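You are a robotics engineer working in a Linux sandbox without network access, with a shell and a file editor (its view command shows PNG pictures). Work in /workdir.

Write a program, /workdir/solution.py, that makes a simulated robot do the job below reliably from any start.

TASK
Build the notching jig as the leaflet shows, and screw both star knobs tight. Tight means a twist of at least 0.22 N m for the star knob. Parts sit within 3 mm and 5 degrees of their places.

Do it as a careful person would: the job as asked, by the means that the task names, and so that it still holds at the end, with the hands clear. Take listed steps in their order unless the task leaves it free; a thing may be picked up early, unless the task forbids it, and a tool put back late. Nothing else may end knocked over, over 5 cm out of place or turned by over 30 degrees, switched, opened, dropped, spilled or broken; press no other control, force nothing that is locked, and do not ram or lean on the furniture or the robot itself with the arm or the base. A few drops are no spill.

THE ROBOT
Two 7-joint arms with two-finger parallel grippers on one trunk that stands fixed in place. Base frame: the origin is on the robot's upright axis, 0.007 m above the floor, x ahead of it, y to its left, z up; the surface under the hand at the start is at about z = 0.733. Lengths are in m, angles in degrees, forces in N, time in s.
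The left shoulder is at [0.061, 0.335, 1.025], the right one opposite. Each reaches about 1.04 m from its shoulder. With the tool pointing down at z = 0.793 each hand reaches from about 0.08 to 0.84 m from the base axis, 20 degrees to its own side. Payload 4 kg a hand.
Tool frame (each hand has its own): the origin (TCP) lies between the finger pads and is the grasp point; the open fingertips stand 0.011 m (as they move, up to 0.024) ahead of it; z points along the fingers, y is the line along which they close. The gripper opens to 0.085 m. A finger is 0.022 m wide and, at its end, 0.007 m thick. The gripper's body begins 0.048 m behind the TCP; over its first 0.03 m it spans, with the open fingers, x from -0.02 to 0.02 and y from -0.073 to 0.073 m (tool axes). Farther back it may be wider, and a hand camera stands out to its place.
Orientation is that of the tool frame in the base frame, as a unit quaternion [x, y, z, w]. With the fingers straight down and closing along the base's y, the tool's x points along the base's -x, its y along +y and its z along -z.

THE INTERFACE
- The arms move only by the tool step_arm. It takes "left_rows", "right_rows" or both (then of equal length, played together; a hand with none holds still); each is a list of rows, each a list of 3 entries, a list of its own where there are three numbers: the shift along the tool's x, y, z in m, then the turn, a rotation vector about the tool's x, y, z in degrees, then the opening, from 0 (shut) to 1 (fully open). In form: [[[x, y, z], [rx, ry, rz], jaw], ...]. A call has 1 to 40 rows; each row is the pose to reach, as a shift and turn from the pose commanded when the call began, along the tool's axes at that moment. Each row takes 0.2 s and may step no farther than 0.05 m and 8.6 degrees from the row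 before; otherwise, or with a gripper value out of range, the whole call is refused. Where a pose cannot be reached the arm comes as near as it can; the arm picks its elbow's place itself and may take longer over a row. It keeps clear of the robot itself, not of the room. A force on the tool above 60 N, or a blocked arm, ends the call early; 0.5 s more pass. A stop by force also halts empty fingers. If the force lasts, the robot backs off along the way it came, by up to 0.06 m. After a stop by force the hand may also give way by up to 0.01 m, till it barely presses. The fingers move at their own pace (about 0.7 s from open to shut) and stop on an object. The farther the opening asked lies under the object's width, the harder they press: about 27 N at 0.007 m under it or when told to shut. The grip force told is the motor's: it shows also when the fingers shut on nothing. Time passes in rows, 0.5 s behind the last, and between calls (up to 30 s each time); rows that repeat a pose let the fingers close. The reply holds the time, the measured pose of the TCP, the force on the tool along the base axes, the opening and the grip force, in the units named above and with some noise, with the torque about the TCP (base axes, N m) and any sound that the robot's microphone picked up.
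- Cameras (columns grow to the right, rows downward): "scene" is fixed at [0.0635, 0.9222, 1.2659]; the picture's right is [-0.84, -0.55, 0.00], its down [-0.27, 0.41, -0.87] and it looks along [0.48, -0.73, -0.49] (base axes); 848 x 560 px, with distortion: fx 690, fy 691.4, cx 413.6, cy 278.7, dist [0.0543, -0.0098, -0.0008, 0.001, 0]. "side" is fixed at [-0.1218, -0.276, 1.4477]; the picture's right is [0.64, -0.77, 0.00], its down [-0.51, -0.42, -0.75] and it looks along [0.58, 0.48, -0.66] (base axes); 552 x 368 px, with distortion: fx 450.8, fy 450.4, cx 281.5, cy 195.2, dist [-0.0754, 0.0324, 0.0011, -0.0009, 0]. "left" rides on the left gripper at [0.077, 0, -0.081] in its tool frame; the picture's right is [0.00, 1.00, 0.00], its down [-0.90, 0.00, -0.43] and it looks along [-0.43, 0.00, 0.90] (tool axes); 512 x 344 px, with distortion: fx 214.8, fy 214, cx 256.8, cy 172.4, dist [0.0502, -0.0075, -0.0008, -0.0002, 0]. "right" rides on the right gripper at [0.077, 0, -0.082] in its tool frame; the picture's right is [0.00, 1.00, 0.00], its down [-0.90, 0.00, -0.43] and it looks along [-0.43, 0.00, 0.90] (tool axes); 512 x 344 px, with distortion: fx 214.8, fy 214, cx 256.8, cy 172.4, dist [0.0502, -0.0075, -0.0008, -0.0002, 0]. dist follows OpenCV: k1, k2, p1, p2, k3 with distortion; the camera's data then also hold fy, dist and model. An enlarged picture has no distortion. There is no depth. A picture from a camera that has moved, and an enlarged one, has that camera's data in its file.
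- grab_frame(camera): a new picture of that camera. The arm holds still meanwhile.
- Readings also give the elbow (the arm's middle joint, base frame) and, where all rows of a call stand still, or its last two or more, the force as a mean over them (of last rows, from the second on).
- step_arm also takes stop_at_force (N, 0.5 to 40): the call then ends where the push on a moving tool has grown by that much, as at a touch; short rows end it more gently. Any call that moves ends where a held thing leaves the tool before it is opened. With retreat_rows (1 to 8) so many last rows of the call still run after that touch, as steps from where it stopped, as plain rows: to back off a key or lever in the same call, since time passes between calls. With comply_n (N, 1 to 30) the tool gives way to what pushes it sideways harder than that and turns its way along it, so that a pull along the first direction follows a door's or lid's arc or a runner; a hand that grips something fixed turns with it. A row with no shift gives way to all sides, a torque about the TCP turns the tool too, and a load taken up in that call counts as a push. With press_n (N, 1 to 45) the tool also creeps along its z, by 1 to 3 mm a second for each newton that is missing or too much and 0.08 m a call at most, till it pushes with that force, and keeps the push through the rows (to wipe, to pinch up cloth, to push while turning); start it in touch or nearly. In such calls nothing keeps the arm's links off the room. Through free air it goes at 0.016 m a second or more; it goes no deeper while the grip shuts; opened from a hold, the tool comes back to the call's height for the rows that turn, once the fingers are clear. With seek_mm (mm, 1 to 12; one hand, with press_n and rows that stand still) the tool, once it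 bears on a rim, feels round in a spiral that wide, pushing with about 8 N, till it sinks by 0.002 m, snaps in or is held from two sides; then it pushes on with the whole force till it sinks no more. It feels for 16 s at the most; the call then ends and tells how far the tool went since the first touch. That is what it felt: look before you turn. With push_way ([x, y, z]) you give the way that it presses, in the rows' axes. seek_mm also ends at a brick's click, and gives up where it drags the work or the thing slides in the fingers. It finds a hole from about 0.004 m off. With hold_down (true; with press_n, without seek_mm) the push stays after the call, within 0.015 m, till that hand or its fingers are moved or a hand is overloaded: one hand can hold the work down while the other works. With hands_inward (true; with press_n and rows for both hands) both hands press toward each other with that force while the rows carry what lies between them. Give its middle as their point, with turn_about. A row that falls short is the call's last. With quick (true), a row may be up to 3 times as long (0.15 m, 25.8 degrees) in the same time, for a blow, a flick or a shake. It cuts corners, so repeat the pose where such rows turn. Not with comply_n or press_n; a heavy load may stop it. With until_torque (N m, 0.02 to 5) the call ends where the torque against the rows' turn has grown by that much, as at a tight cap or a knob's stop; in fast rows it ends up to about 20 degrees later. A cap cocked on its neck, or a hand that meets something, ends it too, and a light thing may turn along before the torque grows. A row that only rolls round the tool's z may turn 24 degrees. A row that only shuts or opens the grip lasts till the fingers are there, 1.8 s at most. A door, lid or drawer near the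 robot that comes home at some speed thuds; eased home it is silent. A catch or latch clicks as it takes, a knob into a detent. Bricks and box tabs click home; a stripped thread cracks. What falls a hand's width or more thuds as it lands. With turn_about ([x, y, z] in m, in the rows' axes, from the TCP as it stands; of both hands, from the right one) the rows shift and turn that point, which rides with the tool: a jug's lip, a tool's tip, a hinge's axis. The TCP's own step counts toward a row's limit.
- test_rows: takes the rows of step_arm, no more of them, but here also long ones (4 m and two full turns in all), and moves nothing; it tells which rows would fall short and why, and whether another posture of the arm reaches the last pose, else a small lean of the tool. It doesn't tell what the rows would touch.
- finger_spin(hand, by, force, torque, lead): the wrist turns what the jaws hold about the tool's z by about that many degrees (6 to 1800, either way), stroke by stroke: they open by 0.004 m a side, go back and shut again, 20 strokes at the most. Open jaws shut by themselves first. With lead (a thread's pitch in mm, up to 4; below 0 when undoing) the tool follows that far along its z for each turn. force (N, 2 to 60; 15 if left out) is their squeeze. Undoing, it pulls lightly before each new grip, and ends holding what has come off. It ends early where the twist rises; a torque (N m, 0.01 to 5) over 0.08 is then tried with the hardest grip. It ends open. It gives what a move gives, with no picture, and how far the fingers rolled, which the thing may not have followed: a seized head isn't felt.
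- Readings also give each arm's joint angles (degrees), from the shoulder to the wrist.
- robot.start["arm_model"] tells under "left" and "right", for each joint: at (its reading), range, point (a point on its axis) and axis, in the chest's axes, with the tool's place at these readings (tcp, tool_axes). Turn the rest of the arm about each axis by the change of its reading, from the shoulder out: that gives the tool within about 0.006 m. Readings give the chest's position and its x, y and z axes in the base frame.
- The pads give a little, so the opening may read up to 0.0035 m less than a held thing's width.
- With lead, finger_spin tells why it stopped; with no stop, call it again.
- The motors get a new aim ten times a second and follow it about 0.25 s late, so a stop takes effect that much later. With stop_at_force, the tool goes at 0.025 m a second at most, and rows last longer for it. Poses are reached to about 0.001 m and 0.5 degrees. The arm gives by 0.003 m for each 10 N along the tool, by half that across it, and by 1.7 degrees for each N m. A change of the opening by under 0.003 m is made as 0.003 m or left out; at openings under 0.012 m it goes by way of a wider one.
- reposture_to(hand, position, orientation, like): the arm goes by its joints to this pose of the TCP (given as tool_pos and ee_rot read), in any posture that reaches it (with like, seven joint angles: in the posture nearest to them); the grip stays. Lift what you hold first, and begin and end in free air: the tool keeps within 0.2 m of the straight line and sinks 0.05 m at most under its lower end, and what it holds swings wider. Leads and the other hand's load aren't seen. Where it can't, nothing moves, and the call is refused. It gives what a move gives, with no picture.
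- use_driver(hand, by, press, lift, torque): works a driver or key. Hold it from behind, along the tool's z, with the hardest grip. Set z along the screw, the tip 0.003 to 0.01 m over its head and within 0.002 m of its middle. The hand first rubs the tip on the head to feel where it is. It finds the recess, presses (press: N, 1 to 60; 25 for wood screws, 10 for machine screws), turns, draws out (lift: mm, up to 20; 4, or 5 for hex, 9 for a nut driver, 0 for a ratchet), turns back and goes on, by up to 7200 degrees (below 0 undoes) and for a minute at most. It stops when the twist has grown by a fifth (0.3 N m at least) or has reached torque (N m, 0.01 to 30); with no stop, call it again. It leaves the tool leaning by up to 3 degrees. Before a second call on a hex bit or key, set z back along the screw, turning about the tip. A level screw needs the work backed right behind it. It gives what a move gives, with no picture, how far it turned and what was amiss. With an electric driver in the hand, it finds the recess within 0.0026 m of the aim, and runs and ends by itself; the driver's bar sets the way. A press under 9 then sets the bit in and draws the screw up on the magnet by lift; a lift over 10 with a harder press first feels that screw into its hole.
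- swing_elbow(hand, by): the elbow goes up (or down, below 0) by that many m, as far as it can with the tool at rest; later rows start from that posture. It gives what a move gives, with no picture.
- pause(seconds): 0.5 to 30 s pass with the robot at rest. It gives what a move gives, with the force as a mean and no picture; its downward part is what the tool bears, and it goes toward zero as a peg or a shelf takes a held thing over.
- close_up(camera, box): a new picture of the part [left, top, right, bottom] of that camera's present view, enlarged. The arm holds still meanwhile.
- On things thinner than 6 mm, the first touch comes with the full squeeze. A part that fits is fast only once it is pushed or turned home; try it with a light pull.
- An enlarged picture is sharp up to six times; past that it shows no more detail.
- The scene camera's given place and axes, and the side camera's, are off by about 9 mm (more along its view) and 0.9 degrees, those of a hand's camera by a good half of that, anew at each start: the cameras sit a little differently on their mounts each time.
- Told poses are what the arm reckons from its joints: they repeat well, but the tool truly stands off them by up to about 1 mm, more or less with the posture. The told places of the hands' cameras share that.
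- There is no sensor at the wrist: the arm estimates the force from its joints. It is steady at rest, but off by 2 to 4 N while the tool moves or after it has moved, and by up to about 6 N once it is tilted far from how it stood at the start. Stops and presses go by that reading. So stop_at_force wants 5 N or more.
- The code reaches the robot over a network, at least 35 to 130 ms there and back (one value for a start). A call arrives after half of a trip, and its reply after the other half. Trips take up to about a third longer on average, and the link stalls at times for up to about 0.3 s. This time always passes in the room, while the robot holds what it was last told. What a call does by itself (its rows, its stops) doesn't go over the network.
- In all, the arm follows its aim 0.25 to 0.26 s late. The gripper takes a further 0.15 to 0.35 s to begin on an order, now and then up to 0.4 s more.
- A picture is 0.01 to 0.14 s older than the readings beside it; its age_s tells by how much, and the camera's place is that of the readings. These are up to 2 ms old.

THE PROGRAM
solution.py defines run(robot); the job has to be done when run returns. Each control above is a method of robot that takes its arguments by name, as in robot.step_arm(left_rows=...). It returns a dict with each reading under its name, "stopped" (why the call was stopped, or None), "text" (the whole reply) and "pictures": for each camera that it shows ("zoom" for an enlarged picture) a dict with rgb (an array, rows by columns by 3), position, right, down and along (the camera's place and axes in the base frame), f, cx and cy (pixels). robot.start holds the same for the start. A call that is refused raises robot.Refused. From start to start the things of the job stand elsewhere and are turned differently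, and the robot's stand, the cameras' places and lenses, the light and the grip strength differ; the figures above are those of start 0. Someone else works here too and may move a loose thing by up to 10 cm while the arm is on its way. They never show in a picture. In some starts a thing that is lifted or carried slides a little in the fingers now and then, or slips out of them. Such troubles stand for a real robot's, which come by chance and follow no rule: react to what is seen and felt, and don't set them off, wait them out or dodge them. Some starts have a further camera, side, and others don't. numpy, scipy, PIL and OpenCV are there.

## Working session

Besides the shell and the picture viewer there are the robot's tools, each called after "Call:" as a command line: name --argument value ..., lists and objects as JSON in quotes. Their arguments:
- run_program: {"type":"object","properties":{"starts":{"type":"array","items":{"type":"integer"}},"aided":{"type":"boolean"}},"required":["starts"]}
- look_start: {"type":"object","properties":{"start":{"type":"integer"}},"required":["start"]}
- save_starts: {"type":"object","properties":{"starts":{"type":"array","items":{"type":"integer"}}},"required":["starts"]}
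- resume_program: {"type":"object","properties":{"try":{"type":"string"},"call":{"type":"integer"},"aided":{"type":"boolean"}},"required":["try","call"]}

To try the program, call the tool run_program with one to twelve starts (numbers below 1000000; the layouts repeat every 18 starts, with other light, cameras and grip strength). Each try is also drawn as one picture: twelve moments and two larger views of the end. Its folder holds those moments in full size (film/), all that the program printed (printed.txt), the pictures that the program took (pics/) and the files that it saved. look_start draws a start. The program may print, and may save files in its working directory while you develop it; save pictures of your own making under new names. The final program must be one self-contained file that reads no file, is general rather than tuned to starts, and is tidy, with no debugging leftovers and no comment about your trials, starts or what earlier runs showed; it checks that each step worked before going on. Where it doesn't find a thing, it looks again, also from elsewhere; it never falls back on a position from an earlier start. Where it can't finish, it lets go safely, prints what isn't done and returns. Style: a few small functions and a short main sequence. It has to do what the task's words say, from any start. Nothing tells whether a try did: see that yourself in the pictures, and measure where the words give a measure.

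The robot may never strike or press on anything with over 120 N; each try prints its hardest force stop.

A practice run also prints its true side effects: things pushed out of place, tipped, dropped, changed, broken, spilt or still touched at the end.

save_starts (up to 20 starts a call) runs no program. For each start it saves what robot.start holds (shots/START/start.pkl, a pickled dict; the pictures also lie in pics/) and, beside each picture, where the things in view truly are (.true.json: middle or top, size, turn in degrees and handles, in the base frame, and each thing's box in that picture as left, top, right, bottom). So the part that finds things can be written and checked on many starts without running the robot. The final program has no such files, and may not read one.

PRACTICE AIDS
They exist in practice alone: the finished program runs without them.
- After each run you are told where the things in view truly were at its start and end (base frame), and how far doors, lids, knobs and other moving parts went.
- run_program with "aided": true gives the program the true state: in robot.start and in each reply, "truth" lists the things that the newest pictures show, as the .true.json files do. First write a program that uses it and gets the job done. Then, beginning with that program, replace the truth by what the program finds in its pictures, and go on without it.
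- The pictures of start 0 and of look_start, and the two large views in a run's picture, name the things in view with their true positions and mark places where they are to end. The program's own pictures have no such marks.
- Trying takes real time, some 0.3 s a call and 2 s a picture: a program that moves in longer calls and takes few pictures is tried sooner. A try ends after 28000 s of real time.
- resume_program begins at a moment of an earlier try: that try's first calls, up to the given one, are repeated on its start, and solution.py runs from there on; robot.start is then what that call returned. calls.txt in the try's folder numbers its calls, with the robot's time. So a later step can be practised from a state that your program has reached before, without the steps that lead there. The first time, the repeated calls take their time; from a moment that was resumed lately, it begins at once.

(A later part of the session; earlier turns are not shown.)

```bash
cd /workdir && cat dev/src/f_job.py
```

```text
# ---------------------------------------------------------------- the job

Plan = namedtuple("Plan", "cost hand tool tipped width here there")


class Part(Body):
    """A part of the kit. It looks the same after a turn by `period`, belongs at `seat` on its
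    base, and first meets that base `entry` higher up. A grip is the jaws' yaw, the width there,
    the height of the contact and how far the fingertips reach past it."""

    def __init__(self, name, shape, period=360, base=None, seat=None, entry=0, grips=()):
        super().__init__(None, shape, name)
        self.period, self.base, self.seat, self.entry, self.grips = period, base, seat, entry, grips
        self.long = np.ptp(np.vstack(shape.corners)[:, 0]) > 100
        self.source = None

    @property
    def mounted(self):
        return self.base is not None and self.carrier is self.base

    @property
    def corners(self):
        return apply(self.T, np.vstack(self.shape.corners))

    @property
    def home(self):
        return self.base.T @ self.seat

    def turns(self):
        return [at(yaw=yaw) for yaw in range(0, 360, self.period)]

    def holds(self, leans):
        """The ways to hold it: the tool's pose on the part, the width between the jaws, a cost."""
        for (rank, (yaw, width, height, depth)), flip, lean in itertools.product(enumerate(self.grips), (0, 180), leans):
            aside = np.clip(-lean / 4, -5, 5) if depth < 5 else 0
            depth -= (11 - abs(aside)) * abs(np.sin(np.radians(lean))) * (depth > 5)
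            tool = at(0, 0, height, yaw + flip) @ DOWN @ pose(turn=(0, lean, 0)) @ at(-aside, 0, depth - fingertips(width))
            if self.shape.distance(apply(tool, hand_points(width + 12))).min() > 2:
                yield tool, width, rank + abs(lean) / 15 + 3 * (abs(lean) > 30)


class Job:
    def __init__(self, robot):
        self.robot = robot
        self.hands = [Hand(robot, "left"), Hand(robot, "right")]
        self.table = 740.0
        deck = self.deck = Part("deck", deck_shape())
        self.holder = Part("washer holder", holder_shape())
        self.leaflet = Part("leaflet", leaflet_shape())
        self.index = Part("index block", index_shape(), 180, deck, at(52, 48, 14, 90), 6, [(0, 6, 14, 6)])
        self.fence = Part("fence", fence_shape(), 360, deck, at(0, 58, 20), 53.2, [(0, 20, 46, 17)])
        self.washers = [Part("washer", washer_shape(), 20, deck, at(x, 58, 62), 11.2, [(0, 24, 1.5, 4)]) for x in (-125, 125)]
        self.knobs = [Part("star knob", knob_shape(), 72, deck, at(x, 58, 65), 8.2, [(90, 37, 19, 13)]) for x in (-125, 125)]
        self.stop = Part("stop block", stop_shape(), 180, self.fence, at(-68, 0, 4, 90), 38, [(90, 41, 38, 14), (0, 30, 46, 6)])
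        self.bridge = Part("bridge", bridge_shape(), 180, deck, at(0, -70, 20), 14, [(0, 18, 23, 16)])
        self.steps = [self.index, self.fence, *self.washers, *self.knobs, self.stop, self.bridge]

    @property
    def scene(self):
        return [body for body in (self.deck, self.holder, self.leaflet, *self.steps) if body.T is not None]

    # ---- moving about

    def crowding(self, points, *ignored):
        """A cost for how near these points come to the things on the table."""
        gaps = [body.shape.distance(apply(inv(body.T), points)).min() for body in self.scene if body not in ignored]
        return sum(max(10 - gap, 0) ** 2 / 20 + 100 * (gap < 0) for gap in gaps)

    def take_turn(self, hand):
        """The other hand makes room for this one."""
        for other in self.hands:
            if other is not hand and norm(offset(other.T, other.rest)[:3]) > 20:
                self.park(other)

    def park(self, hand):
        if hand.T[2, 3] < self.table + 200:
            self.fly(hand, hand.rest)
        hand.straighten()

    def lifted(self, T):
        """This pose of a part, raised to the height at which things are carried."""
        return at(z=max(self.table + CARRY_HEIGHT - T[2, 3], 20)) @ T

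    def fly(self, hand, goal):
        """Through the air to the goal, by the route with the most room."""
        points = hand_points(hand.opening)[::3]
        if hand.load:
            points = np.r_[points, apply(hand.load.local, hand.load.shape.edges[::10, :3])]
        routes = [hand.route(goal, detour) for detour in (0, 1, 100, 200)]
        costs = [k / 10 + max(self.crowding(apply(T, points), hand.load) + 50 * np.isinf(hand.strain(T)) for T in route[::2])
                 for k, route in enumerate(routes)]
        hand.follow(routes[np.argmin(costs)])

    def best_turn(self, hand, part, place, tool, width):
        """Of the part's like turns at this place, the one that suits the hand best, and its cost."""
        best, points = (np.inf, None), apply(tool, hand_points(width + 12))
        points[:, 2] += max(1 - points[:, 2].min(), 0)
        for turn in part.turns():
            cost = max(hand.strain(T @ turn @ tool) for T in (place, self.lifted(place)))
            if cost < best[0]:
                best = min(best, (cost + self.crowding(apply(place @ turn, points), part), turn), key=FIRST)
        return best

    def plan(self, part, goal, leans=LEANS):
        """The best way to take the part to the goal. A far part may be tipped a little by the grip."""
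        plans = []
        for hand, (tool, width, cost) in itertools.product(self.hands, part.holds(leans)):
            arrival, there = self.best_turn(hand, part, goal, tool, width)
            for tip in (0, -7, 7, -14, 14) if part.period > 90 else (0,):
                tipped = tool @ at(z=15) @ pose(turn=(tip, 0, 0)) @ at(z=-15)
                departure, here = self.best_turn(hand, part, part.T, tipped, width)
                plans.append(Plan(cost + departure + arrival + abs(tip) / 2, hand, tool, tipped, width, here, there))
        return min(plans, key=FIRST)

    # ---- measuring

    def measure(self, views, part, reach, leeway=LYING):
        before = part.T
        if fit(views, [part], {part: leeway}, reach, self.scene) < 0.4:
            part.T = before
            raise Trouble(f"the {part.name} is not where it was expected")

    def measure_base(self, hand, part, reach):
        views = hand.look(None, apply(part.home, circle(0, 0, 0, 45, 8)))
        for base in dict.fromkeys((self.deck, part.base)):
            self.measure(views, base, reach)

    def measure_load(self, hand):
        """Checks that the part is still held, and measures it anew if it has slid in the fingers."""
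        part = hand.load
        if not hand.gripping:
            raise Trouble(f"the {part.name} slipped out of the fingers")
        near = part.shape.edges[:, :3][abs(apply(part.local, part.shape.edges[:, :3])[:, 0] - 60) < (45 if part.long else 99)]
        views = hand.look(part.corners, apply(part.T, near)) if part.long else hand.look(part.corners)
        grip, across = part.local, abs(part.local[1, :3])
        options = [(agreement(views, [part], self.scene) + 0.2, part.T)]
        for drop in (0, 3, 6):
            part.local = at(z=drop) @ grip
            options.append((fit(views, [part], {part: np.r_[3 - 2.5 * across, 0.5 + 5 * across]}, 4, self.scene), part.T))
        part.T = max(options, key=FIRST)[1]

    # ---- handling

    def hover(self, hand, part, tool, width):
        self.take_turn(hand)
        hand.opening = max(width + 12, 24)
        self.fly(hand, self.lifted(part.T) @ tool)

    def straddle(self, hand, part, tool, leeway=LYING):
        """From above the part: measures it and lowers the open fingers round it."""
        self.measure(hand.look(part.corners), part, 4, leeway)
        above = at(z=part.corners[:, 2].max() + 36 - (part.T @ tool)[2, 3])
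        hand.move(above @ part.T @ tool)
        self.measure(hand.look(part.corners), part, 2, leeway)
        hand.settle(above @ part.T @ tool, 0.4)
        if hand.lower(hand.T[2, 3] - (part.T @ tool)[2, 3], 3) > 3:
            raise Trouble(f"the fingers met something over the {part.name}")

    def grasp(self, part, plan):
        if plan.cost > 100:
            raise Trouble(f"there is no way to handle the {part.name}")
        hand, part.T = plan.hand, part.T @ plan.here
        self.hover(hand, part, plan.tipped, plan.width)
        self.straddle(hand, part, plan.tipped)
        hand.jaws(0)
        if abs(hand.width - plan.width + 1) > 3.5:
            raise Trouble(f"the fingers missed the {part.name}")
        return hand

    def pick(self, part, plan):
        hand = self.grasp(part, plan)
        views = hand.look(part.corners)
        part.source, part.T = part.T, part.T @ plan.tipped @ inv(plan.tool)
        part.T = part.T @ at(yaw=offset(part.T, hand.T @ inv(plan.tool))[5])
        self.measure(views, part, 2, (0.01 if part.long else 2, 2, 0.01, 0.01, 0.01, 0.01 if part is self.index else 5))
        hand.load = part
        part.attach(hand)
        hand.rise(self.table + CARRY_HEIGHT - part.T[2, 3])
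        return hand

    def present(self, hand, part):
        """Brings the held part just over the place where it enters its seat."""
        aside = at(y=-0.7 * part.seat[1, 3] * part.long)
        self.fly(hand, self.lifted(part.base.T @ aside @ part.seat) @ inv(part.local))
        self.measure_load(hand)
        self.measure_base(hand, part, 6)
        hand.move(part.home @ at(z=part.entry + 5) @ inv(part.local))
        self.measure_load(hand)
        if not part.long:
            self.measure_base(hand, part, 2)
        hand.settle(part.home @ at(z=part.entry + 5) @ inv(part.local))

    def insert(self, hand, part):
        """Lowers the part into its seat, feeling for the way if it lands on a rim."""
        tips = apply(inv(part.local), hand_points(hand.width))[:, 2].min()
        floor = part.home[2, 3] + max(1.7 - tips, 0)
        for feel in ({}, {"press_n": 7}, {"press_n": 6, "seek_mm": 2}, {"press_n": 6, "seek_mm": 4}):
            if feel:
                hand.press(**feel)
            if part.T[2, 3] < floor + 0.5 or hand.lower(part.T[2, 3] - floor + 0.7) < 1.9:
                return True
        hand.rise(part.home[2, 3] + part.entry + 15 - part.T[2, 3])
        return False

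    def start_thread(self, hand, knob):
        """Sets the knob on its stud and gives it a first turn."""
        hand.lower(9)
        hand.twist(knob.T, STROKE, press_n=5)
        self.measure_load(hand)
        self.measure_base(hand, knob, 3)
        miss = offset(knob.home, knob.T)
        if norm(miss[:2]) < 1.5 and miss[2] < knob.entry:
            return True
        hand.twist(knob.T, -STROKE - 20)
        hand.rise(15)
        return False

    def let_go(self, hand):
        if hand.load:
            hand.load.attach(None)
        hand.load = None
        hand.jaws(min(max(hand.width + 10, 16), 85))
        hand.rise(40)

    def set_down(self, hand, place):
        self.fly(hand, self.lifted(place) @ inv(hand.load.local))
        hand.lower(hand.load.T[2, 3] - place[2, 3] + 1, 3)
        self.let_go(hand)
        self.rise_clear(hand)

    def rise_clear(self, hand):
        hand.rise(max(self.table + CARRY_HEIGHT + 24 - hand.T[2, 3], 1))

    def check_seat(self, hand, part):
        """Looks whether the part that was let go sits where it belongs."""
        rise = offset(part.home, part.T)[2] if part in self.knobs else 0
        turn = offset(part.home, part.T)[5] if part in self.knobs else 0
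        views = hand.look(None, part.corners)
        self.measure(views, self.deck, 4)
        part.T = part.home @ at(z=rise, yaw=turn)
        self.measure(views, part, 2)
        if norm(offset(part.home, part.T)[:2]) > 2:
            raise Trouble(f"the {part.name} does not sit in its place")

    def relay(self, part):
        """Puts a small part down on the deck, where both hands reach it."""
        places = [self.deck.T @ at(x, -15, 20, yaw) for x in (-50, 15) for yaw in (0, 90)]
        plan, place = min(((self.plan(part, T), T) for T in places), key=lambda option: option[0].cost)
        self.set_down(self.pick(part, plan), place @ plan.there)

    def mount(self, part):
        leans, join = ([0], self.start_thread) if part in self.knobs else (LEANS, self.insert)
        if not part.long and self.plan(part, part.home, leans).cost > 100:
            self.relay(part)
        plan = self.plan(part, part.home, leans)
        hand = self.pick(part, plan)
        part.seat = part.seat @ plan.there @ at(yaw=STROKE / 2 * (part in self.knobs))
        for _ in range(2):
            self.present(hand, part)
            if join(hand, part):
                break
        else:
            raise Trouble(f"the {part.name} does not go home")
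        self.let_go(hand)
        self.check_seat(hand, part)
        part.attach(part.base)
        self.rise_clear(hand)

    # ---- tightening

    def prop(self, helper, arm):
        """The best pose for pressing the deck down, clear of these points of the other arm."""
        options, points = [], hand_points(0)[::5]
        spots = apply(self.deck.T, [(x, y, 20) for x in (-132, -60, 0, 60, 132) for y in (-45, -10)])
        leans = [np.zeros(3), *circle(0, 0, 0, 15, 8), *circle(0, 0, 0, 30, 8), *circle(0, 0, 0, 42, 12)]
        for spot, lean, yaw in itertools.product(spots, leans, range(0, 360, 60)):
            T = upright(spot, yaw, lean) @ at(z=-fingertips(0))
            if helper.strain(T) < np.inf:
                gap = min(cdist(apply(T, points), arm).min(), cdist(helper.links(T), arm).min() - 50)
                cost = max(helper.strain(T), helper.strain(at(z=100) @ T)) + norm(lean) / 30
                options.append((cost + max(220 - gap, 0) ** 2 / 1000 + 100 * (gap < 120), T))
        options = sorted(options, key=FIRST)[:40]
        return min(((cost + self.crowding(apply(T, points), self.deck), T) for cost, T in options), key=FIRST, default=(np.inf, None))

    def plan_tightening(self, knob, place):
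        """Its cost, the hand that turns the knob with its hold, and the helping hand with its pose."""
        plans, (tool, width, _) = [], next(knob.holds([0]))
        for hand, helper in (self.hands, self.hands[::-1]):
            cost, turn = self.best_turn(hand, knob, place, tool, width)
            extra, prop = self.prop(helper, hand.links(place @ tool)) if cost < 100 else (0, None)
            plans.append((cost + extra, hand, at(1.3) @ tool, width, turn, helper, prop))
        return min(plans, key=FIRST)

    def draw_near(self, deck):
        """Slides the deck a little, by its fence, if a stud is out of easy reach."""
        start, options = deck.T, []
        for shift in (np.zeros(3), *circle(0, 0, 0, 42, 12)):
            deck.T = at(*shift) @ start
            cost = max(self.plan_tightening(knob, knob.home)[0] for knob in self.knobs)
            if cost < 6 and not options:
                return
            points = apply(deck.T, deck.shape.edges[::10, :3])
            options.append((cost + self.crowding(points, deck, *[part for part in self.steps if part.mounted]), shift))
        deck.T, shift = start, at(*min(options, key=FIRST)[1])
        hand = self.grasp(self.fence, self.plan(self.fence, shift @ self.fence.T))
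        hand.move(shift @ hand.T, 3)
        deck.T = shift @ start
        self.let_go(hand)
        self.rise_clear(hand)
        self.measure(hand.look(None), deck, 6)

    def tighten(self, knob):
        """One hand presses the deck down while the other screws the knob home."""
        cost, hand, tool, width, turn, helper, prop = self.plan_tightening(knob, knob.T)
        if cost > 100:
            raise Trouble("the deck cannot be held for tightening")
        knob.T = knob.T @ turn @ at(yaw=STROKE / 2)
        self.hover(hand, knob, tool, width)
        helper.opening = 0
        self.fly(helper, at(z=100) @ prop)
        helper.move(at(z=15) @ prop)
        helper.lower(20)
        helper.press(press_n=20, hold_down=True)
        self.straddle(hand, knob, tool, (3, 3, 3, 0.05, 0.05, 10))
        self.screw(hand, knob, tool)
        self.let_go(hand)
        self.rise_clear(helper)
        self.rise_clear(hand)

    def screw(self, hand, knob, tool):
        """Stroke by stroke, till the knob twice in a row stands the full twist."""
        wound, stops = 0, 0
        for _ in range(30):
            hand.jaws(0)
            start, slack = hand.T, offset(knob.home, knob.T)[2]
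            stopped = hand.twist(knob.T, STROKE, 8 if slack > 1.2 else 4, until_torque=TWIST)
            turned = wrap(offset(start, hand.T)[5] - 90) + 90
            stops = stops + 1 if stopped and (turned < 20 or not stops) else int(bool(stopped))
            if stops == 2:
                return
            wound += turned
            back = knob.period * round(wound / knob.period)
            wound -= back
            knob.T = knob.T @ at(z=-turned * LEAD / 360, yaw=back - turned)
            hand.jaws(hand.width + 10)
            hand.move(knob.T @ tool)
        raise Trouble("a star knob does not get tight")

    # ---- finding things

    def survey(self):
        views = []
        for hand, ys in zip(self.hands, ((540, 370, 200), (-260, -100, 60))):
            self.take_turn(hand)
            for y in ys:
                hand.move(upright((540, y, 1040), 180 + 70 * hand.sign, (0, -8, 0)), 45)
                views += hand.look(None)
        return views

    def calibrate(self, hand):
        """Finds how the camera sits on the hand, from views of the deck from several sides."""
        self.take_turn(hand)
        views, out = [], (self.deck.T[:3, 3] - hand.shoulder) * (1, 1, 0)
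        outward = np.cross(unit(out), UP) * max(norm(out) - 540, 0) / 7.5
        for tip, roll in ((-24, -70), (-24, 70), (24, 70), (24, -70)):
            T = upright(self.deck.T[:3, 3], bearing(out) + 180 + roll, outward + tip * unit(out)) @ at(-15, 0, -195)
            self.fly(hand, T)
            views += hand.look(self.deck.corners)
        free = {self.deck: (10, 10, 10, 0.15, 0.15, 5), hand.mount: (5, 5, 5, 0.6, 0.6, 0.6)}
        fit(views, [self.deck], free, 12)
        share = fit(views, [self.deck], {**free, **{view.stance: (0.3,) * 3 + (0.05,) * 3 for view in views}}, 2, self.scene)
        if share < 0.5:
            raise Trouble("the deck cannot be made out")
        self.table = self.deck.T[2, 3]
```

```bash
cd /workdir && cat dev/tail_aided.py dev/tail_log.py dev/state.py dev/replay.py dev/ed.py dev/lg.sh
```

```text
def from_truth(job, things):
    fix = {'dark index block': at(yaw=90), 'star knob': at(-1.5), 'leaflet': at(0, -96.5)}
    slots = {'jig deck': [job.deck], 'low bridge': [job.bridge], 'dark index block': [job.index], 'notched fence': [job.fence], 'stop block': [job.stop],
             'washer': job.washers, 'star knob': job.knobs, 'washer holder': [job.holder], 'leaflet': [job.leaflet]}
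    for name, parts in slots.items():
        seen = {tuple(t['centre']): t for t in things if t['name'] == name}.values()
        Ts = [at(t['centre'][0] * 1000, t['centre'][1] * 1000, t['foot_top_z'][0] * 1000, t['yaw']) @ fix.get(name, np.eye(4)) for t in seen]
        if any(t['tilt'] > 20 for t in seen) and name != 'leaflet': raise SystemError(f'{name} tipped')
        Ts = [T for T in Ts if not any(p.mounted and norm((p.T - T)[:3, 3]) < 15 for p in parts)]
        for p, T in zip([p for p in parts if not p.mounted], Ts):
            p.T = T
def run(robot):
    robot = Spy(robot); job = Job(robot); things = list(robot.start['truth'])
    _look = Hand.look
    def look(self, *r):
        v = _look(self, *r); things.extend(robot.last['truth']); return v
    Hand.look = look
    def persist(step, part):
        for k in range(4):
            try: return step(part)
            except Trouble as e:
                for hand in job.hands:
                    if hand.load and hand.gripping:
                        job.rise_clear(hand); job.set_down(hand, job.deck.T @ at(-50, -15, 20) if part in job.washers else part.source)
                    else: job.let_go(hand); job.rise_clear(hand)
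                things.clear(); job.survey(); from_truth(job, things)
        raise SystemError('gave up')
    try:
        for hand in job.hands: job.park(hand)
        job.survey(); from_truth(job, things)
        for hand in job.hands[::-1]: job.calibrate(hand)
        for part in job.steps:
            if part is job.knobs[0]: persist(job.draw_near, job.deck)
            persist(job.mount, part)
            if part in job.knobs: persist(job.tighten, part)
        for hand in job.hands: job.park(hand)
    except (Trouble, SystemError) as e:
        print('END', e, robot.n)

# ======== development tail: logging
import time as _time, pickle as _pickle
np.set_printoptions(precision=2, suppress=True, linewidth=200)
_LOG = open('log.txt', 'w')
def log(*a): print(*a, file=_LOG, flush=True)
class Spy:
    def __init__(s, robot):
        s._r = robot; s.start = robot.start; s.Refused = robot.Refused; s.n = 0; s.truth = {}; s.last = robot.start
        s.rec = open('rec.pkl', 'wb'); _pickle.dump(('start', {}, robot.start), s.rec)
    def __getattr__(s, name):
        def call(**kw):
            r = getattr(s._r, name)(**kw); s.n += 1; s.last = r
            _pickle.dump((name, kw, r), s.rec); s.rec.flush()
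            side = kw.get('hand') or ('left' if 'left_rows' in kw else 'right' if 'right_rows' in kw else None)
            if side and 'time' in r:
                rows = kw.get(side + '_rows')
                extra = {k: v for k, v in kw.items() if not k.endswith('rows') and k not in ('hand', 'position', 'orientation', 'like', 'push_way')}
                other = {k: v for k, v in r.items() if not k.startswith(('left', 'right', 'chest', 'stopped')) and k not in ('text', 'time', 'truth', 'pictures', 'stopped')}
                log(f"   #{s.n} t={r['time']} {name[:4]} {side[0]}", (f"{len(rows)}r {np.array(rows[-1][0]) * 1000} {np.round(rows[-1][1], 1)}" if rows else ''), extra or '',
                    '->', np.array(r[side + '_tool_pos']) * 1000, 'F', r[side + '_force'], 'Tz', r[side + '_torque'][2], 'w', round(r[side + '_gripper_width'] * 1000, 1), r[side + '_grip_force'],
                    'q', np.round(r[side + '_joint angles']).astype(int).tolist(), (r['stopped'] or '')[:90], other or '')
            return r
        return call
_fit = fit
def fit(views, parts, free, reach, scene=()):
    b = {k: k.T for k in free}; t = _time.time()
    q = _fit(views, parts, free, reach, scene)
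    log('  fit', [p.name for p in parts], len(views), f'r{reach} q={q:.2f} {_time.time() - t:.1f}s', *[offset(b[k], k.T) for k in list(free)[:2]], '@', parts[0].T[:3, 3], round(bearing(parts[0].T[:, 0]), 2))
    return q
def _traced(name):
    f = getattr(Job, name)
    def g(self, *a, **k):
        log(name.upper(), [getattr(x, 'name', None) or x.side for x in a if isinstance(x, (Body, Hand))], 'call', getattr(self.robot, 'n', ''))
        try: r = f(self, *a, **k)
        except Trouble as e:
            if not hasattr(e, 'told'): e.told = 1; log('TROUBLE', e, self.robot.n); print('T', e, self.robot.n)
            raise
        if name == 'plan': log('  plan', round(r[0], 2), r[1].side, offset(DOWN, r[2]), offset(r[2], r[3])[3].round())
        if name == 'plan_tightening': log('  plan', round(r[0], 2), r[1].side, r[6] is not None and (apply(inv(self.deck.T), r[6][:3, 3]), yaw_and_lean(r[6])))
        return r
    setattr(Job, name, g)
for _n in ('plan', 'pick', 'present', 'insert', 'check_seat', 'calibrate', 'screw', 'survey', 'relay', 'recover', 'mount', 'tighten', 'plan_tightening', 'start_thread', 'set_down', 'draw_near'):
    if hasattr(Job, _n): _traced(_n)
_mh = Job.measure_load
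def _measure_load(self, hand):
    part = hand.load; g = part.local; _mh(self, hand); d = offset(g, part.local)
    if abs(d).max() > 1e-3: log('  SLID', part.name, d); print('SLID', part.name, d, self.robot.n)
Job.measure_load = _measure_load
_agreement = agreement
def agreement(views, parts, scene=()):
    import sys
    q = _agreement(views, parts, scene)
    if sys._getframe(1).f_code.co_name != 'fit': log('  agreement', [p.name for p in parts], round(q, 2))
    return q
"""state.py RUN CALL: writes dev/tail_state.py with restore(robot) -> job as it was after that call."""
import sys; sys.path.insert(0,'/workdir/dev')
from replay import *
n,call=int(sys.argv[1]),int(sys.argv[2])
run,recs=records(n); S=load(run+'/solution.py'); R=Fake(recs[:call+1]); jobs=[]
init=S.Job.__init__
def i(self,r): init(self,r); jobs.append(self)
S.Job.__init__=i; os.chdir('/tmp/rp')
try: S.run(R)
except Done: pass
job=jobs[0]; L=lambda T: None if T is None else np.round(T,7).tolist()
st=dict(table=float(job.table),hands=[dict(mount=L(h.mount.T),told=L(h.told_mount),opening=float(h.opening),lens={k:v for k,v in h.lens.items() if k!='rgb'}) for h in job.hands],
   model=recs[0][2]['arm_model'], parts=[(L(b.T),b.mounted,L(getattr(b,'grip',None)),L(b.seat)) for b in (job.deck,job.holder,job.leaflet,*job.steps)])
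open('/workdir/dev/tail_state.py','w').write(f'''
from numpy import array
STATE={st!r}
def restore(robot):
    robot.start.setdefault('arm_model', STATE['model'])
    robot.start['pictures'] = {{s: dict(h['lens'], rgb=np.zeros((344, 512, 3), np.uint8)) for s, h in zip(('left', 'right'), STATE['hands'])}}
    job = Job(Spy(robot)); job.table = STATE['table']; A = lambda T: None if T is None else np.array(T)
    for h, s in zip(job.hands, STATE['hands']): h.mount.T, h.told_mount, h.opening = A(s['mount']), A(s['told']), s['opening']
    for b, s in zip((job.deck, job.holder, job.leaflet, *job.steps), STATE['parts']): b.T, b.mounted, b.grip, b.seat = A(s[0]), s[1], A(s[2]), A(s[3])
    return job
''')
"""Replays a recorded run offline with that run's own solution.py, and captures the state at each fit."""
import pickle, glob, os, sys, types, copy, numpy as np
def records(n):
    run=sorted(glob.glob('/workdir/runs/%03d_*'%n))[0]; out=[]
    with open(run+'/rec.pkl','rb') as f:
        while True:
            try: out.append(pickle.load(f))
            except EOFError: break
    return run,out
def load(path=None):
    S=types.ModuleType('S')
    src=open(path).read() if path else ''.join(open(f).read() for f in sorted(glob.glob('/workdir/dev/src/*.py')))
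    cwd=os.getcwd(); os.makedirs('/tmp/rp',exist_ok=True); os.chdir('/tmp/rp'); exec(compile(src,path or 'src','exec'),S.__dict__); os.chdir(cwd)
    return S
class Done(BaseException): pass
class Fake:
    class Refused(Exception): pass
    def __init__(s,recs): s.recs=recs; s.start=recs[0][2]; s.i=0
    def __getattr__(s,name):
        def call(**kw):
            s.i+=1
            if s.i>=len(s.recs): raise Done()
            assert s.recs[s.i][0]==name,(s.i,name,s.recs[s.i][0])
            return s.recs[s.i][2]
        return call
def fits(n):
    run,recs=records(n); S=load(run+'/solution.py'); R=Fake(recs); out=[]; f=S.fit
    def g(views,parts,free,reach,scene=(),**k):
        bodies={*parts,*scene,*free,*[v.stance for v in views],*[v.mount for v in views]}
        e=dict(call=R.i,views=list(views),parts=parts,free=free,reach=reach,scene=scene,before={b:b.T for b in bodies})
        e['q']=f(views,parts,free,reach,scene,**k); e['after']={b:b.T for b in bodies}; out.append(e); return e['q']
    S.fit=g; cwd=os.getcwd(); os.chdir('/tmp/rp')
    try: S.run(R)
    except Done: pass
    os.chdir(cwd)
    return S,recs,out
def restore(e,k='before'):
    for b,T in e[k].items(): b.T=T
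def sub(f,a,b):
    import glob
    f=glob.glob('/workdir/dev/src/'+f+'_*.py')[0] if len(f)==1 else f
    s=open(f).read(); assert s.count(a)==1,(f,a,s.count(a)); open(f,'w').write(s.replace(a,b))
#!/bin/bash
# condensed log: lg.sh RUN
f=$(ls -d /workdir/runs/$(printf %03d $1)_*)/log.txt
grep -v '^   #.* step [lr] [0-9]*r \[[^]]*\] \[[^]]*\]  -> ' $f | sed -E "s/ q \[[^]]*\]//; s/stopped in row ([0-9]+) \((left|right) hand\): /STOP\1 /; s/the force on the tool changed.*/force/; s/ +/ /g; s/\[ /[/g; s/ \]/]/g; s/ 0\.[0-9]s / /; s/'//g" | cut -c1-${2:-170}
```

```bash
cd /workdir && f=runs/019_start0/log.txt; grep -n "SCREW\|TIGHTEN\|MOUNT" $f; awk '/^SCREW/{c++} c==1' $f | sed -E "s/ +/ /g; s/\[ /[/g; s/ \]/]/g; s/'//g" | cut -c1-230 | head -90; ls runs/019_start0; cat runs/019_start0/printed.txt | head
```

```text
32:MOUNT ['index block'] call 38
77:MOUNT ['fence'] call 70
117:MOUNT ['washer'] call 100
159:MOUNT ['washer'] call 129
208:PLAN_TIGHTENING ['star knob'] call 164
210:PLAN_TIGHTENING ['star knob'] call 164
212:MOUNT ['star knob'] call 164
263:TIGHTEN ['star knob'] call 200
264:PLAN_TIGHTENING ['star knob'] call 200
279:SCREW ['right', 'star knob'] call 213
359:MOUNT ['star knob'] call 292
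407:TIGHTEN ['star knob'] call 325
408:PLAN_TIGHTENING ['star knob'] call 325
421:SCREW ['left', 'star knob'] call 336
498:MOUNT ['stop block'] call 412
545:MOUNT ['bridge'] call 444
SCREW [right, star knob] call 213
 #214 t=345.6 step r 3r [0. 0. 0.] [-0. 0. 0.] -> [264.9 105.9 833.] F [-3.2, -0.8, 1.7] Tz -0.34 w 36.9 26.6 q [44, 42, -34, 96, 29, 51, 40] 
 #215 t=352.1 step r 20r [2.59 2.16 0.51] [-0.1 -0.3 144.] {until_torque: 0.4} -> [264.6 109.2 832.4] F [-3.1, 0.0, 4.4] Tz 0.0 w 36.9 26.7 q [68, 38, 6, 96, -4, 47, -76] 
 #216 t=353.7 step r 3r [0. 0. 0.] [0. 0. 0.] -> [265.5 110. 831.8] F [-1.6, 1.2, -0.1] Tz -0.16 w 47.6 0.1 q [68, 38, 6, 96, -4, 47, -76] 
 #217 t=357.5 step r 16r [-0.09 2.58 -0.17] [0.3 -0. -109.6] -> [264.3 107.9 832.2] F [-0.3, 1.4, 1.4] Tz -0.32 w 47.6 0.0 q [50, 40, -24, 96, 21, 48, 12] 
 #218 t=359.5 step r 7r [-0.75 -0.3 -0.06] [0. 0.1 -34.2] -> [264. 107. 832.6] F [-1.8, 2.1, 0.5] Tz -0.36 w 47.6 0.1 q [44, 42, -33, 96, 28, 50, 40] 
 #219 t=361.1 step r 3r [0. -0. 0.] [0. 0. -0.] -> [263.9 107.1 832.8] F [-0.3, 3.6, 0.7] Tz -0.33 w 36.9 26.6 q [44, 42, -33, 96, 29, 50, 40] 
 #220 t=365.7 step r 20r [-0.21 3.1 0.52] [-0.4 -0.8 144.] {until_torque: 0.4} -> [266.1 108.6 832.] F [-2.4, 3.8, 4.5] Tz -0.42 w 36.9 26.4 q [68, 38, 6, 96, -5, 47, -76] 
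 #221 t=367.3 step r 3r [0. 0. 0.] [0. 0. -0.] -> [267.1 108.5 831.7] F [-3.6, 2.1, -0.3] Tz -0.27 w 47.6 0.0 q [68, 38, 6, 95, -5, 48, -75] 
 #222 t=371.1 step r 16r [-1.54 1.79 0.15] [0.2 0.4 -109.9] -> [265.5 106.8 831.5] F [-1.6, 1.2, 0.2] Tz -0.25 w 47.6 0.1 q [50, 40, -24, 96, 21, 49, 13] 
 #223 t=373.1 step r 7r [-0.36 -0.64 0.04] [-0.1 0.1 -34.3] -> [263.7 107.1 831.9] F [-1.6, 2.2, 1.9] Tz -0.31 w 47.6 0.1 q [45, 42, -33, 96, 28, 50, 40] 
 #224 t=374.9 step r 3r [-0. 0. 0.] [-0. 0. 0.] -> [264.7 106.3 832.1] F [-0.9, -0.5, 0.1] Tz -0.32 w 36.9 27.6 q [44, 42, -33, 96, 28, 50, 40] 
 #225 t=380.3 step r 20r [1.76 2.23 0.5] [0.4 -0.5 144.] {until_torque: 0.4} -> [264.9 109.4 831.4] F [0.3, 3.0, 1.4] Tz -0.19 w 36.9 26.8 q [69, 38, 6, 96, -5, 47, -75] 
 #226 t=381.9 step r 3r [0. 0. 0.] [0. -0. -0.] -> [264.4 109.6 831.5] F [-0.8, 2.4, 1.4] Tz -0.17 w 47.6 0.1 q [69, 38, 6, 96, -5, 47, -75] 
 #227 t=385.9 step r 16r [0.64 2.07 0.36] [0.1 0. -109.6] -> [264.5 106.8 830.8] F [-0.4, 0.0, 1.0] Tz -0.17 w 47.6 0.0 q [49, 41, -24, 95, 20, 49, 13] 
 #228 t=387.9 step r 7r [-0.68 -0.03 0.11] [-0. 0. -34.2] -> [265. 106.5 830.8] F [-2.1, 2.6, 1.0] Tz -0.33 w 47.6 0.1 q [44, 43, -33, 95, 28, 51, 41] 
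 #229 t=389.7 step r 3r [0. 0. 0.] [-0. -0. -0.] -> [264.5 106.3 831.2] F [-2.6, 1.0, 2.9] Tz -0.34 w 36.9 26.3 q [44, 43, -33, 95, 28, 51, 41] 
 #230 t=395.5 step r 20r [1.63 2.58 0.49] [-0.5 0.9 144.] {until_torque: 0.4} -> [264.5 109.2 830.7] F [-1.7, 0.3, 3.9] Tz -0.26 w 36.9 26.5 q [69, 38, 6, 96, -5, 46, -75] 
 #231 t=397.1 step r 3r [0. 0. 0.] [0. -0. -0.] -> [265.2 110. 830.] F [-0.1, 0.4, 2.0] Tz -0.3 w 47.6 0.1 q [69, 38, 6, 96, -5, 46, -75] 
 #232 t=400.9 step r 16r [0.15 2.52 -0.42] [0.1 -0.4 -109.9] -> [265.7 107.3 831.] F [-1.6, -0.4, 0.8] Tz -0.19 w 47.6 0.1 q [50, 40, -24, 96, 20, 48, 13] 
 #233 t=402.9 step r 7r [-0.76 -0.22 -0.13] [0.1 -0. -34.3] -> [264.7 106.3 830.5] F [-1.2, 2.6, -0.4] Tz -0.14 w 47.6 0.2 q [44, 42, -33, 96, 28, 50, 41] 
 #234 t=404.9 step r 3r [0. 0. 0.] [-0. -0. 0.] -> [264.7 106.2 830.7] F [-2.6, -0.1, 1.4] Tz -0.14 w 36.9 26.0 q [44, 42, -33, 96, 28, 51, 41] 
 #235 t=409.5 step r 20r [1.94 2.29 0.5] [-0.4 0.5 144.] {until_torque: 0.4} -> [264.9 109. 830.4] F [-3.7, 2.7, 1.5] Tz -0.38 w 36.9 27.0 q [69, 38, 6, 96, -5, 46, -75] 
 #236 t=411.1 step r 3r [0. 0. 0.] [0. -0. -0.] -> [265.3 109.2 830.7] F [-0.8, 0.8, 0.5] Tz -0.42 w 47.6 0.1 q [69, 38, 6, 96, -5, 46, -75] 
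 #237 t=414.9 step r 16r [-0.1 1.96 0.5] [0.2 -0.5 -109.7] -> [265.4 107.2 829.4] F [-2.5, 1.5, 1.2] Tz -0.41 w 47.6 0.0 q [50, 40, -24, 96, 20, 48, 13] 
 #238 t=416.9 step r 7r [-0.56 -0.23 0.16] [0.1 0. -34.3] -> [265. 106.8 829.6] F [-2.0, 1.4, -0.2] Tz -0.24 w 47.6 0.1 q [44, 42, -33, 96, 28, 50, 41] 
 #239 t=419.0 step r 3r [0. 0. 0.] [0. 0. -0.] -> [264.6 106.4 829.9] F [-3.2, 0.5, 2.2] Tz -0.29 w 36.9 27.0 q [44, 42, -33, 96, 28, 50, 41] 
 #240 t=424.4 step r 20r [1.51 2.34 0.51] [-0.6 -0. 144.] {until_torque: 0.4} -> [265.8 108.7 829.4] F [0.4, 1.0, 4.6] Tz -0.46 w 36.9 26.7 q [69, 38, 7, 96, -5, 46, -75] 
 #241 t=426.0 step r 3r [0. 0. 0.] [0. 0. 0.] -> [266. 109.3 829.] F [-1.3, -0.2, 3.0] Tz -0.36 w 47.6 0.0 q [69, 38, 7, 96, -5, 46, -75] 
 #242 t=429.8 step r 16r [-0.6 2.16 -0.41] [0.4 -0.2 -109.3] -> [264.7 107.1 829.5] F [-1.5, 2.3, -0.1] Tz -0.21 w 47.6 0.0 q [49, 41, -25, 96, 21, 48, 12] 
 #243 t=431.8 step r 7r [-0.57 -0.4 -0.13] [0.1 0.1 -34.1] -> [263.9 106.5 829.5] F [-0.7, 2.5, 0.9] Tz -0.23 w 47.6 0.1 q [44, 43, -34, 95, 29, 51, 40] 
 #244 t=433.6 step r 3r [0. 0. 0.] [0. 0. 0.] -> [264.3 106.8 829.8] F [0.2, 3.0, -1.2] Tz -0.24 w 36.9 26.5 q [44, 43, -34, 95, 29, 51, 40] 
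 #245 t=438.6 step r 20r [0.63 2.58 0.49] [-0.5 0.9 144.] {until_torque: 0.4} -> [266.3 108.5 829.3] F [-0.3, 4.0, 3.2] Tz -0.37 w 36.9 27.3 q [68, 38, 6, 97, -4, 46, -76] 
 #246 t=440.0 step r 3r [-0. -0. 0.] [-0. -0. 0.] -> [266. 108.4 829.1] F [-2.6, 2.6, 0.9] Tz -0.41 w 47.6 0.0 q [68, 38, 6, 97, -4, 46, -76] 
 #247 t=443.8 step r 16r [-0.76 1.5 0.03] [0.1 -0.5 -110.] -> [264.3 107.2 828.6] F [-2.5, 2.9, 0.7] Tz -0.32 w 47.6 0.0 q [49, 40, -24, 96, 21, 48, 12] 
 #248 t=445.8 step r 7r [-0.36 -0.38 0.01] [0.1 -0. -34.4] -> [264.6 107.1 829.1] F [-0.5, 1.3, 1.9] Tz -0.17 w 47.6 0.0 q [44, 43, -34, 96, 29, 50, 40] 
 #249 t=447.4 step r 3r [0. 0. 0.] [0. -0. -0.] -> [264.1 106.9 829.6] F [-1.9, -0.4, 3.5] Tz -0.21 w 36.9 26.9 q [44, 43, -34, 96, 29, 50, 40] 
 #250 t=452.0 step r 20r [0.29 2.87 0.5] [-0.6 -0. 144.] {until_torque: 0.4} -> [266.5 108.6 829.1] F [-4.8, 1.3, 4.0] Tz -0.06 w 36.9 26.4 q [69, 38, 6, 96, -5, 46, -76] 
 #251 t=453.6 step r 3r [0. 0. 0.] [-0. 0. -0.] -> [266.4 109.8 828.3] F [-1.2, 2.1, 0.1] Tz -0.05 w 47.6 0.1 q [69, 38, 6, 96, -5, 46, -76] 
 #252 t=457.4 step r 16r [-0.78 2.61 -0.18] [0.4 -0.2 -109.8] -> [264.7 106.9 828.7] F [-1.5, 1.4, 0.3] Tz -0.2 w 47.6 0.1 q [50, 40, -24, 96, 21, 48, 12] 
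 #253 t=459.4 step r 7r [-0.69 -0.51 -0.06] [0.1 0.1 -34.3] -> [264.8 106.4 828.1] F [-2.7, 2.1, 0.8] Tz -0.32 w 47.6 0.0 q [44, 43, -33, 96, 29, 50, 40] 
 #254 t=460.9 step r 3r [0. -0. 0.] [0. 0. -0.] -> [264.6 106.4 828.4] F [-1.8, 2.5, 1.0] Tz -0.29 w 36.9 26.8 q [44, 43, -33, 96, 29, 50, 40] 
 #255 t=465.9 step r 20r [1.51 2.33 0.51] [-0.6 -0. 144.] {until_torque: 0.4} -> [266. 108.6 828.2] F [1.7, 0.6, 2.9] Tz -0.3 w 36.9 27.1 q [69, 38, 6, 96, -5, 46, -75] 
 #256 t=467.6 step r 3r [0. -0. 0.] [0. 0. -0.] -> [265.7 108.5 828.4] F [-1.2, 1.5, 1.8] Tz -0.34 w 47.6 0.1 q [69, 38, 6, 96, -5, 46, -75] 
 #257 t=471.3 step r 16r [-0.54 1.51 0.27] [0.3 -0.3 -109.5] -> [264.2 107.1 827.5] F [-2.5, 0.6, -0.3] Tz -0.22 w 47.6 0.1 q [50, 41, -24, 95, 20, 49, 12] 
 #258 t=473.3 step r 7r [-0.39 -0.32 0.09] [0.1 0.1 -34.2] -> [264.3 106.8 828.] F [-0.9, 1.7, 2.1] Tz -0.4 w 47.6 0.0 q [44, 43, -33, 96, 28, 50, 40] 
 #259 t=475.1 step r 3r [0. 0. 0.] [0. 0. -0.] -> [264.2 106.6 828.7] F [-1.9, 1.1, 3.7] Tz -0.44 w 36.9 26.6 q [44, 43, -33, 96, 28, 50, 40] 
 #260 t=478.5 step r 20r [0.9 2.89 0.49] [-0.1 0.4 144.] {until_torque: 0.4} -> [264.4 108.2 828.5] F [0.1, 1.1, 1.3] Tz -0.28 w 36.9 26.4 q [55, 39, -16, 96, 14, 47, -11] stopped in row 10 (right hand): the torque grew by the amo
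 #261 t=480.1 step r 3r [0. -0. 0.] [0. 0. 0.] -> [264.3 108.3 828.4] F [-1.0, 1.6, 2.2] Tz -0.24 w 47.6 0.1 q [55, 39, -16, 96, 14, 47, -11] 
 #262 t=483.3 step r 13r [-1.38 1.02 0.58] [0. -0. -72.1] -> [265. 106.5 827.8] F [-0.9, 1.3, 1.2] Tz -0.23 w 47.6 0.0 q [43, 43, -35, 96, 30, 51, 47] 
 #263 t=485.4 step r 3r [-0. -0. 0.] [0. -0. 0.] -> [264.5 106.3 827.9] F [-3.6, -0.6, -0.2] Tz -0.15 w 36.9 27.1 q [43, 43, -35, 96, 30, 51, 47] 
 #264 t=489.9 step r 20r [1.25 2.77 0.5] [0. -0. 144.] {until_torque: 0.4} -> [265.4 109. 827.3] F [-2.0, 0.3, 1.1] Tz -0.07 w 36.9 27.1 q [67, 38, 4, 96, -4, 46, -68] 
 #265 t=491.6 step r 3r [0. 0. 0.] [-0. 0. -0.] -> [265.6 109.3 827.3] F [-1.1, 2.6, 1.1] Tz -0.09 w 47.6 0.0 q [67, 38, 4, 96, -4, 46, -68] 
 #266 t=495.3 step r 16r [-0.48 2.11 -0.01] [0.2 -0. -109.7] -> [265.2 107.4 827.3] F [-0.9, 2.1, 0.2] Tz -0.28 w 47.6 0.0 q [48, 41, -26, 96, 22, 48, 20] 
 #267 t=497.3 step r 7r [-0.57 -0.36 -0.] [0. 0. -34.3] -> [264.6 106.3 827.7] F [-1.0, 2.3, 0.2] Tz -0.33 w 47.6 0.0 q [43, 43, -35, 96, 30, 51, 47] 
 #268 t=499.4 step r 3r [0. 0. 0.] [-0. -0. 0.] -> [264.6 106.3 827.5] F [-3.0, -0.2, 1.6] Tz -0.31 w 36.9 27.3 q [43, 43, -35, 96, 30, 51, 47] 
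 #269 t=511.2 step r 38r [1.36 2.6 0.5] [-0.3 0.1 144.] {until_torque: 0.4} -> [264.8 109.1 827.] F [-2.9, 0.2, 1.8] Tz -0.28 w 36.9 26.9 q [68, 38, 4, 96, -4, 46, -68] 
 #270 t=512.8 step r 3r [0. 0. -0.] [0. 0. -0.] -> [265.3 109.5 827.1] F [-1.1, 1.3, 0.4] Tz -0.38 w 47.6 0.0 q [68, 38, 4, 96, -4, 46, -68] 
 #271 t=516.6 step r 16r [-0.24 2.24 0.22] [0.2 -0.1 -109.8] -> [265.7 107.5 826.2] F [-0.4, 2.7, -1.1] Tz -0.24 w 47.6 0.1 q [48, 41, -26, 96, 22, 48, 20] 
 #272 t=518.6 step r 7r [-0.63 -0.31 0.07] [0.1 0. -34.3] -> [265.3 106.8 826.6] F [-2.6, 1.0, 0.3] Tz -0.2 w 47.6 0.1 q [43, 43, -35, 96, 30, 50, 47] 
 #273 t=520.2 step r 3r [0. 0. -0.] [0. 0. -0.] -> [264.6 106.4 826.8] F [-3.7, 0.3, 0.4] Tz -0.22 w 36.9 26.7 q [43, 43, -35, 96, 30, 50, 47] 
 #274 t=528.8 step r 38r [1.19 2.51 0.5] [-0.8 0.3 144.] {until_torque: 0.4} -> [265. 109.2 826.4] F [-2.7, -1.1, -0.1] Tz -0.34 w 36.9 26.9 q [68, 38, 5, 96, -4, 46, -68] 
 #275 t=530.4 step r 3r [0. 0. -0.] [-0. 0. -0.] -> [265.5 109.5 826.6] F [-1.9, 1.9, -0.8] Tz -0.38 w 47.6 0.0 q [68, 38, 5, 96, -4, 46, -68] 
 #276 t=534.2 step r 16r [-0.39 2.26 0.22] [0.3 -0.2 -109.9] -> [265. 107.4 825.6] F [-4.0, 2.0, 0.1] Tz -0.33 w 47.6 0.1 q [48, 41, -26, 96, 22, 48, 20] 
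 #277 t=536.2 step r 7r [-0.62 -0.35 0.07] [0.1 0.1 -34.3] -> [264.3 106.4 826.2] F [-0.9, 1.6, 0.9] Tz -0.29 w 47.6 0.1 q [43, 43, -34, 96, 30, 50, 47] 
 #278 t=538.0 step r 3r [0. 0. -0.] [0. -0. 0.] -> [264.4 106.4 825.8] F [-2.7, 0.5, 1.1] Tz -0.31 w 36.9 27.2 q [43, 44, -35, 96, 30, 50, 48] 
 #279 t=548.2 step r 38r [0.98 2.85 0.49] [-0.7 0.6 144.] {until_torque: 0.4} -> [265.2 109.1 825.3] F [-3.9, 0.2, 0.1] Tz -0.4 w 36.9 26.9 q [68, 38, 5, 97, -4, 45, -68] 
 #280 t=549.8 step r 3r [0. 0. 0.] [0. 0. 0.] -> [265.7 109.6 825.1] F [-3.0, 4.1, 0.8] Tz -0.42 w 47.6 0.2 q [68, 38, 5, 97, -4, 45, -68] 
 #281 t=553.6 step r 16r [-0.54 2.34 -0.56] [0.4 -0.6 -109.5] -> [265.2 107. 825.9] F [-1.9, 3.3, 0.1] Tz -0.28 w 47.6 0.1 q [49, 41, -25, 96, 22, 48, 20] 
 #282 t=555.8 step r 7r [-0.63 -0.41 -0.17] [0.2 0.1 -34.2] -> [264.7 106.4 825.4] F [-1.2, 1.9, 1.0] Tz -0.25 w 47.6 0.1 q [43, 43, -34, 96, 30, 50, 47] 
 #283 t=557.8 step r 3r [0. 0. 0.] [-0. -0. 0.] -> [264.8 106.5 825.7] F [-4.3, -0.7, 1.7] Tz -0.3 w 36.9 26.3 q [43, 43, -34, 96, 30, 50, 47] 
 #284 t=562.7 step r 38r [1.21 2.07 0.51] [-0.5 -0.4 144.] {until_torque: 0.4} -> [264.1 107.6 825.5] F [-3.9, 1.7, 1.1] Tz -0.02 w 36.9 26.7 q [53, 40, -18, 96, 16, 47, -1] stopped in row 16 (right hand): the torque grew by the a
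 #285 t=564.3 step r 3r [0. 0. 0.] [0. -0. -0.] -> [263.8 107.4 825.7] F [-1.4, 2.8, 1.0] Tz -0.1 w 47.6 0.0 q [53, 40, -19, 96, 16, 46, 0] 
 #286 t=567.5 step r 13r [-0.72 1.24 0.09] [0.2 -0.1 -71.6] -> [264.9 106.5 824.9] F [-2.4, 1.0, -0.4] Tz -0.35 w 47.6 0.1 q [42, 44, -37, 96, 33, 52, 58] 
 #287 t=569.1 step r 3r [-0. -0. 0.] [0. 0. -0.] -> [264.7 106.4 825.4] F [-4.0, -2.4, 2.2] Tz -0.34 w 36.9 26.7 q [42, 44, -38, 96, 33, 52, 58] 
 #288 t=570.2 step r 38r [0.73 2.56 0.49] [0.1 0.6 144.] {until_torque: 0.4} -> [264.9 106.2 825.3] F [-0.6, -0.1, 2.7] Tz -0.45 w 36.9 26.8 q [42, 44, -36, 96, 32, 51, 54] stopped in row 3 (right hand): the torque grew by the amo
 #289 t=571.8 step r 3r [-0. -0. 0.] [0. -0. 0.] -> [264.4 106.9 825.6] F [0.2, 1.4, 1.5] Tz -0.13 w 47.6 0.0 q [42, 44, -36, 96, 32, 51, 54] 
 #290 t=574.1 step r 9r [-0.05 -0.15 -40.] [0. 0. 0.] -> [264.6 106.4 865.6] F [-1.4, 1.4, 0.0] Tz -0.1 w 47.6 0.0 q [41, 41, -39, 93, 29, 57, 57] 
 #291 t=577.1 step l 12r [-22.44 -0.02 -83.39] [-0. 0. -0.] -> [438.1 328.2 857.] F [0.6, 0.2, -2.6] Tz -0.09 w 0.0 22.6 q [-14, 36, -21, 100, 12, 62, -12] 
 #292 t=578.5 step r 4r [-0. -0. -1.] [0. 0. 0.] -> [265. 106.6 866.5] F [-2.6, 2.1, -0.7] Tz -0.14 w 47.6 0.0 q [41, 41, -39, 93, 29, 57, 57] 
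MOUNT [star knob] call 292
PLAN [star knob] call 292
 plan 1.24 left [-0. 0. -28.62 0. 0. 90.] 0.0
PLAN [star knob] call 292
 plan 1.24 left [-0. 0. -28.62 0. 0. 90.] 0.0
PICK [star knob] call 292
 #293 t=582.5 step r 16r [-240.62 -288.75 -117.69] [-0.1 0.2 108.5] -> [306.2 -266.5 985.1] F [-0.7, 1.8, 0.0] Tz -0.27 w 47.6 0.1 q [0, -2, -14, 121, -1, 62, 25] 
 #294 t=585.5 step r 12r [-123.34 199.74 -74.09] [0.1 0. 67.8] -> [332.2 -500.2 1059.2] F [-1.7, 1.5, -0.6] Tz -0.24 w 47.6 0.0 q [-23, 2, 10, 102, 0, 76, 3] 
 #295 t=588.3 step l 11r [108.01 224.64 -41.78] [2.2 14.9 16.] -> [553. 102.8 869.8] F [1.0, 0.2, -1.8] Tz -0.09 w 49.2 0.1 q [11, 43, -24, 80, 19, 60, -22] 
 fit [star knob] 1 r4 q=0.93 0.0s [1.22 -0.31 -0.07 0.01 0. -0.02] @ [553.13 102.76 732.93] -106.02
calls.txt
film
film.png
log.txt
pics
printed.txt
rec.pkl
solution.py
SLID bridge [ 0.02  0.04 -0.08  0.02 -0.62 -0.09] 457
```

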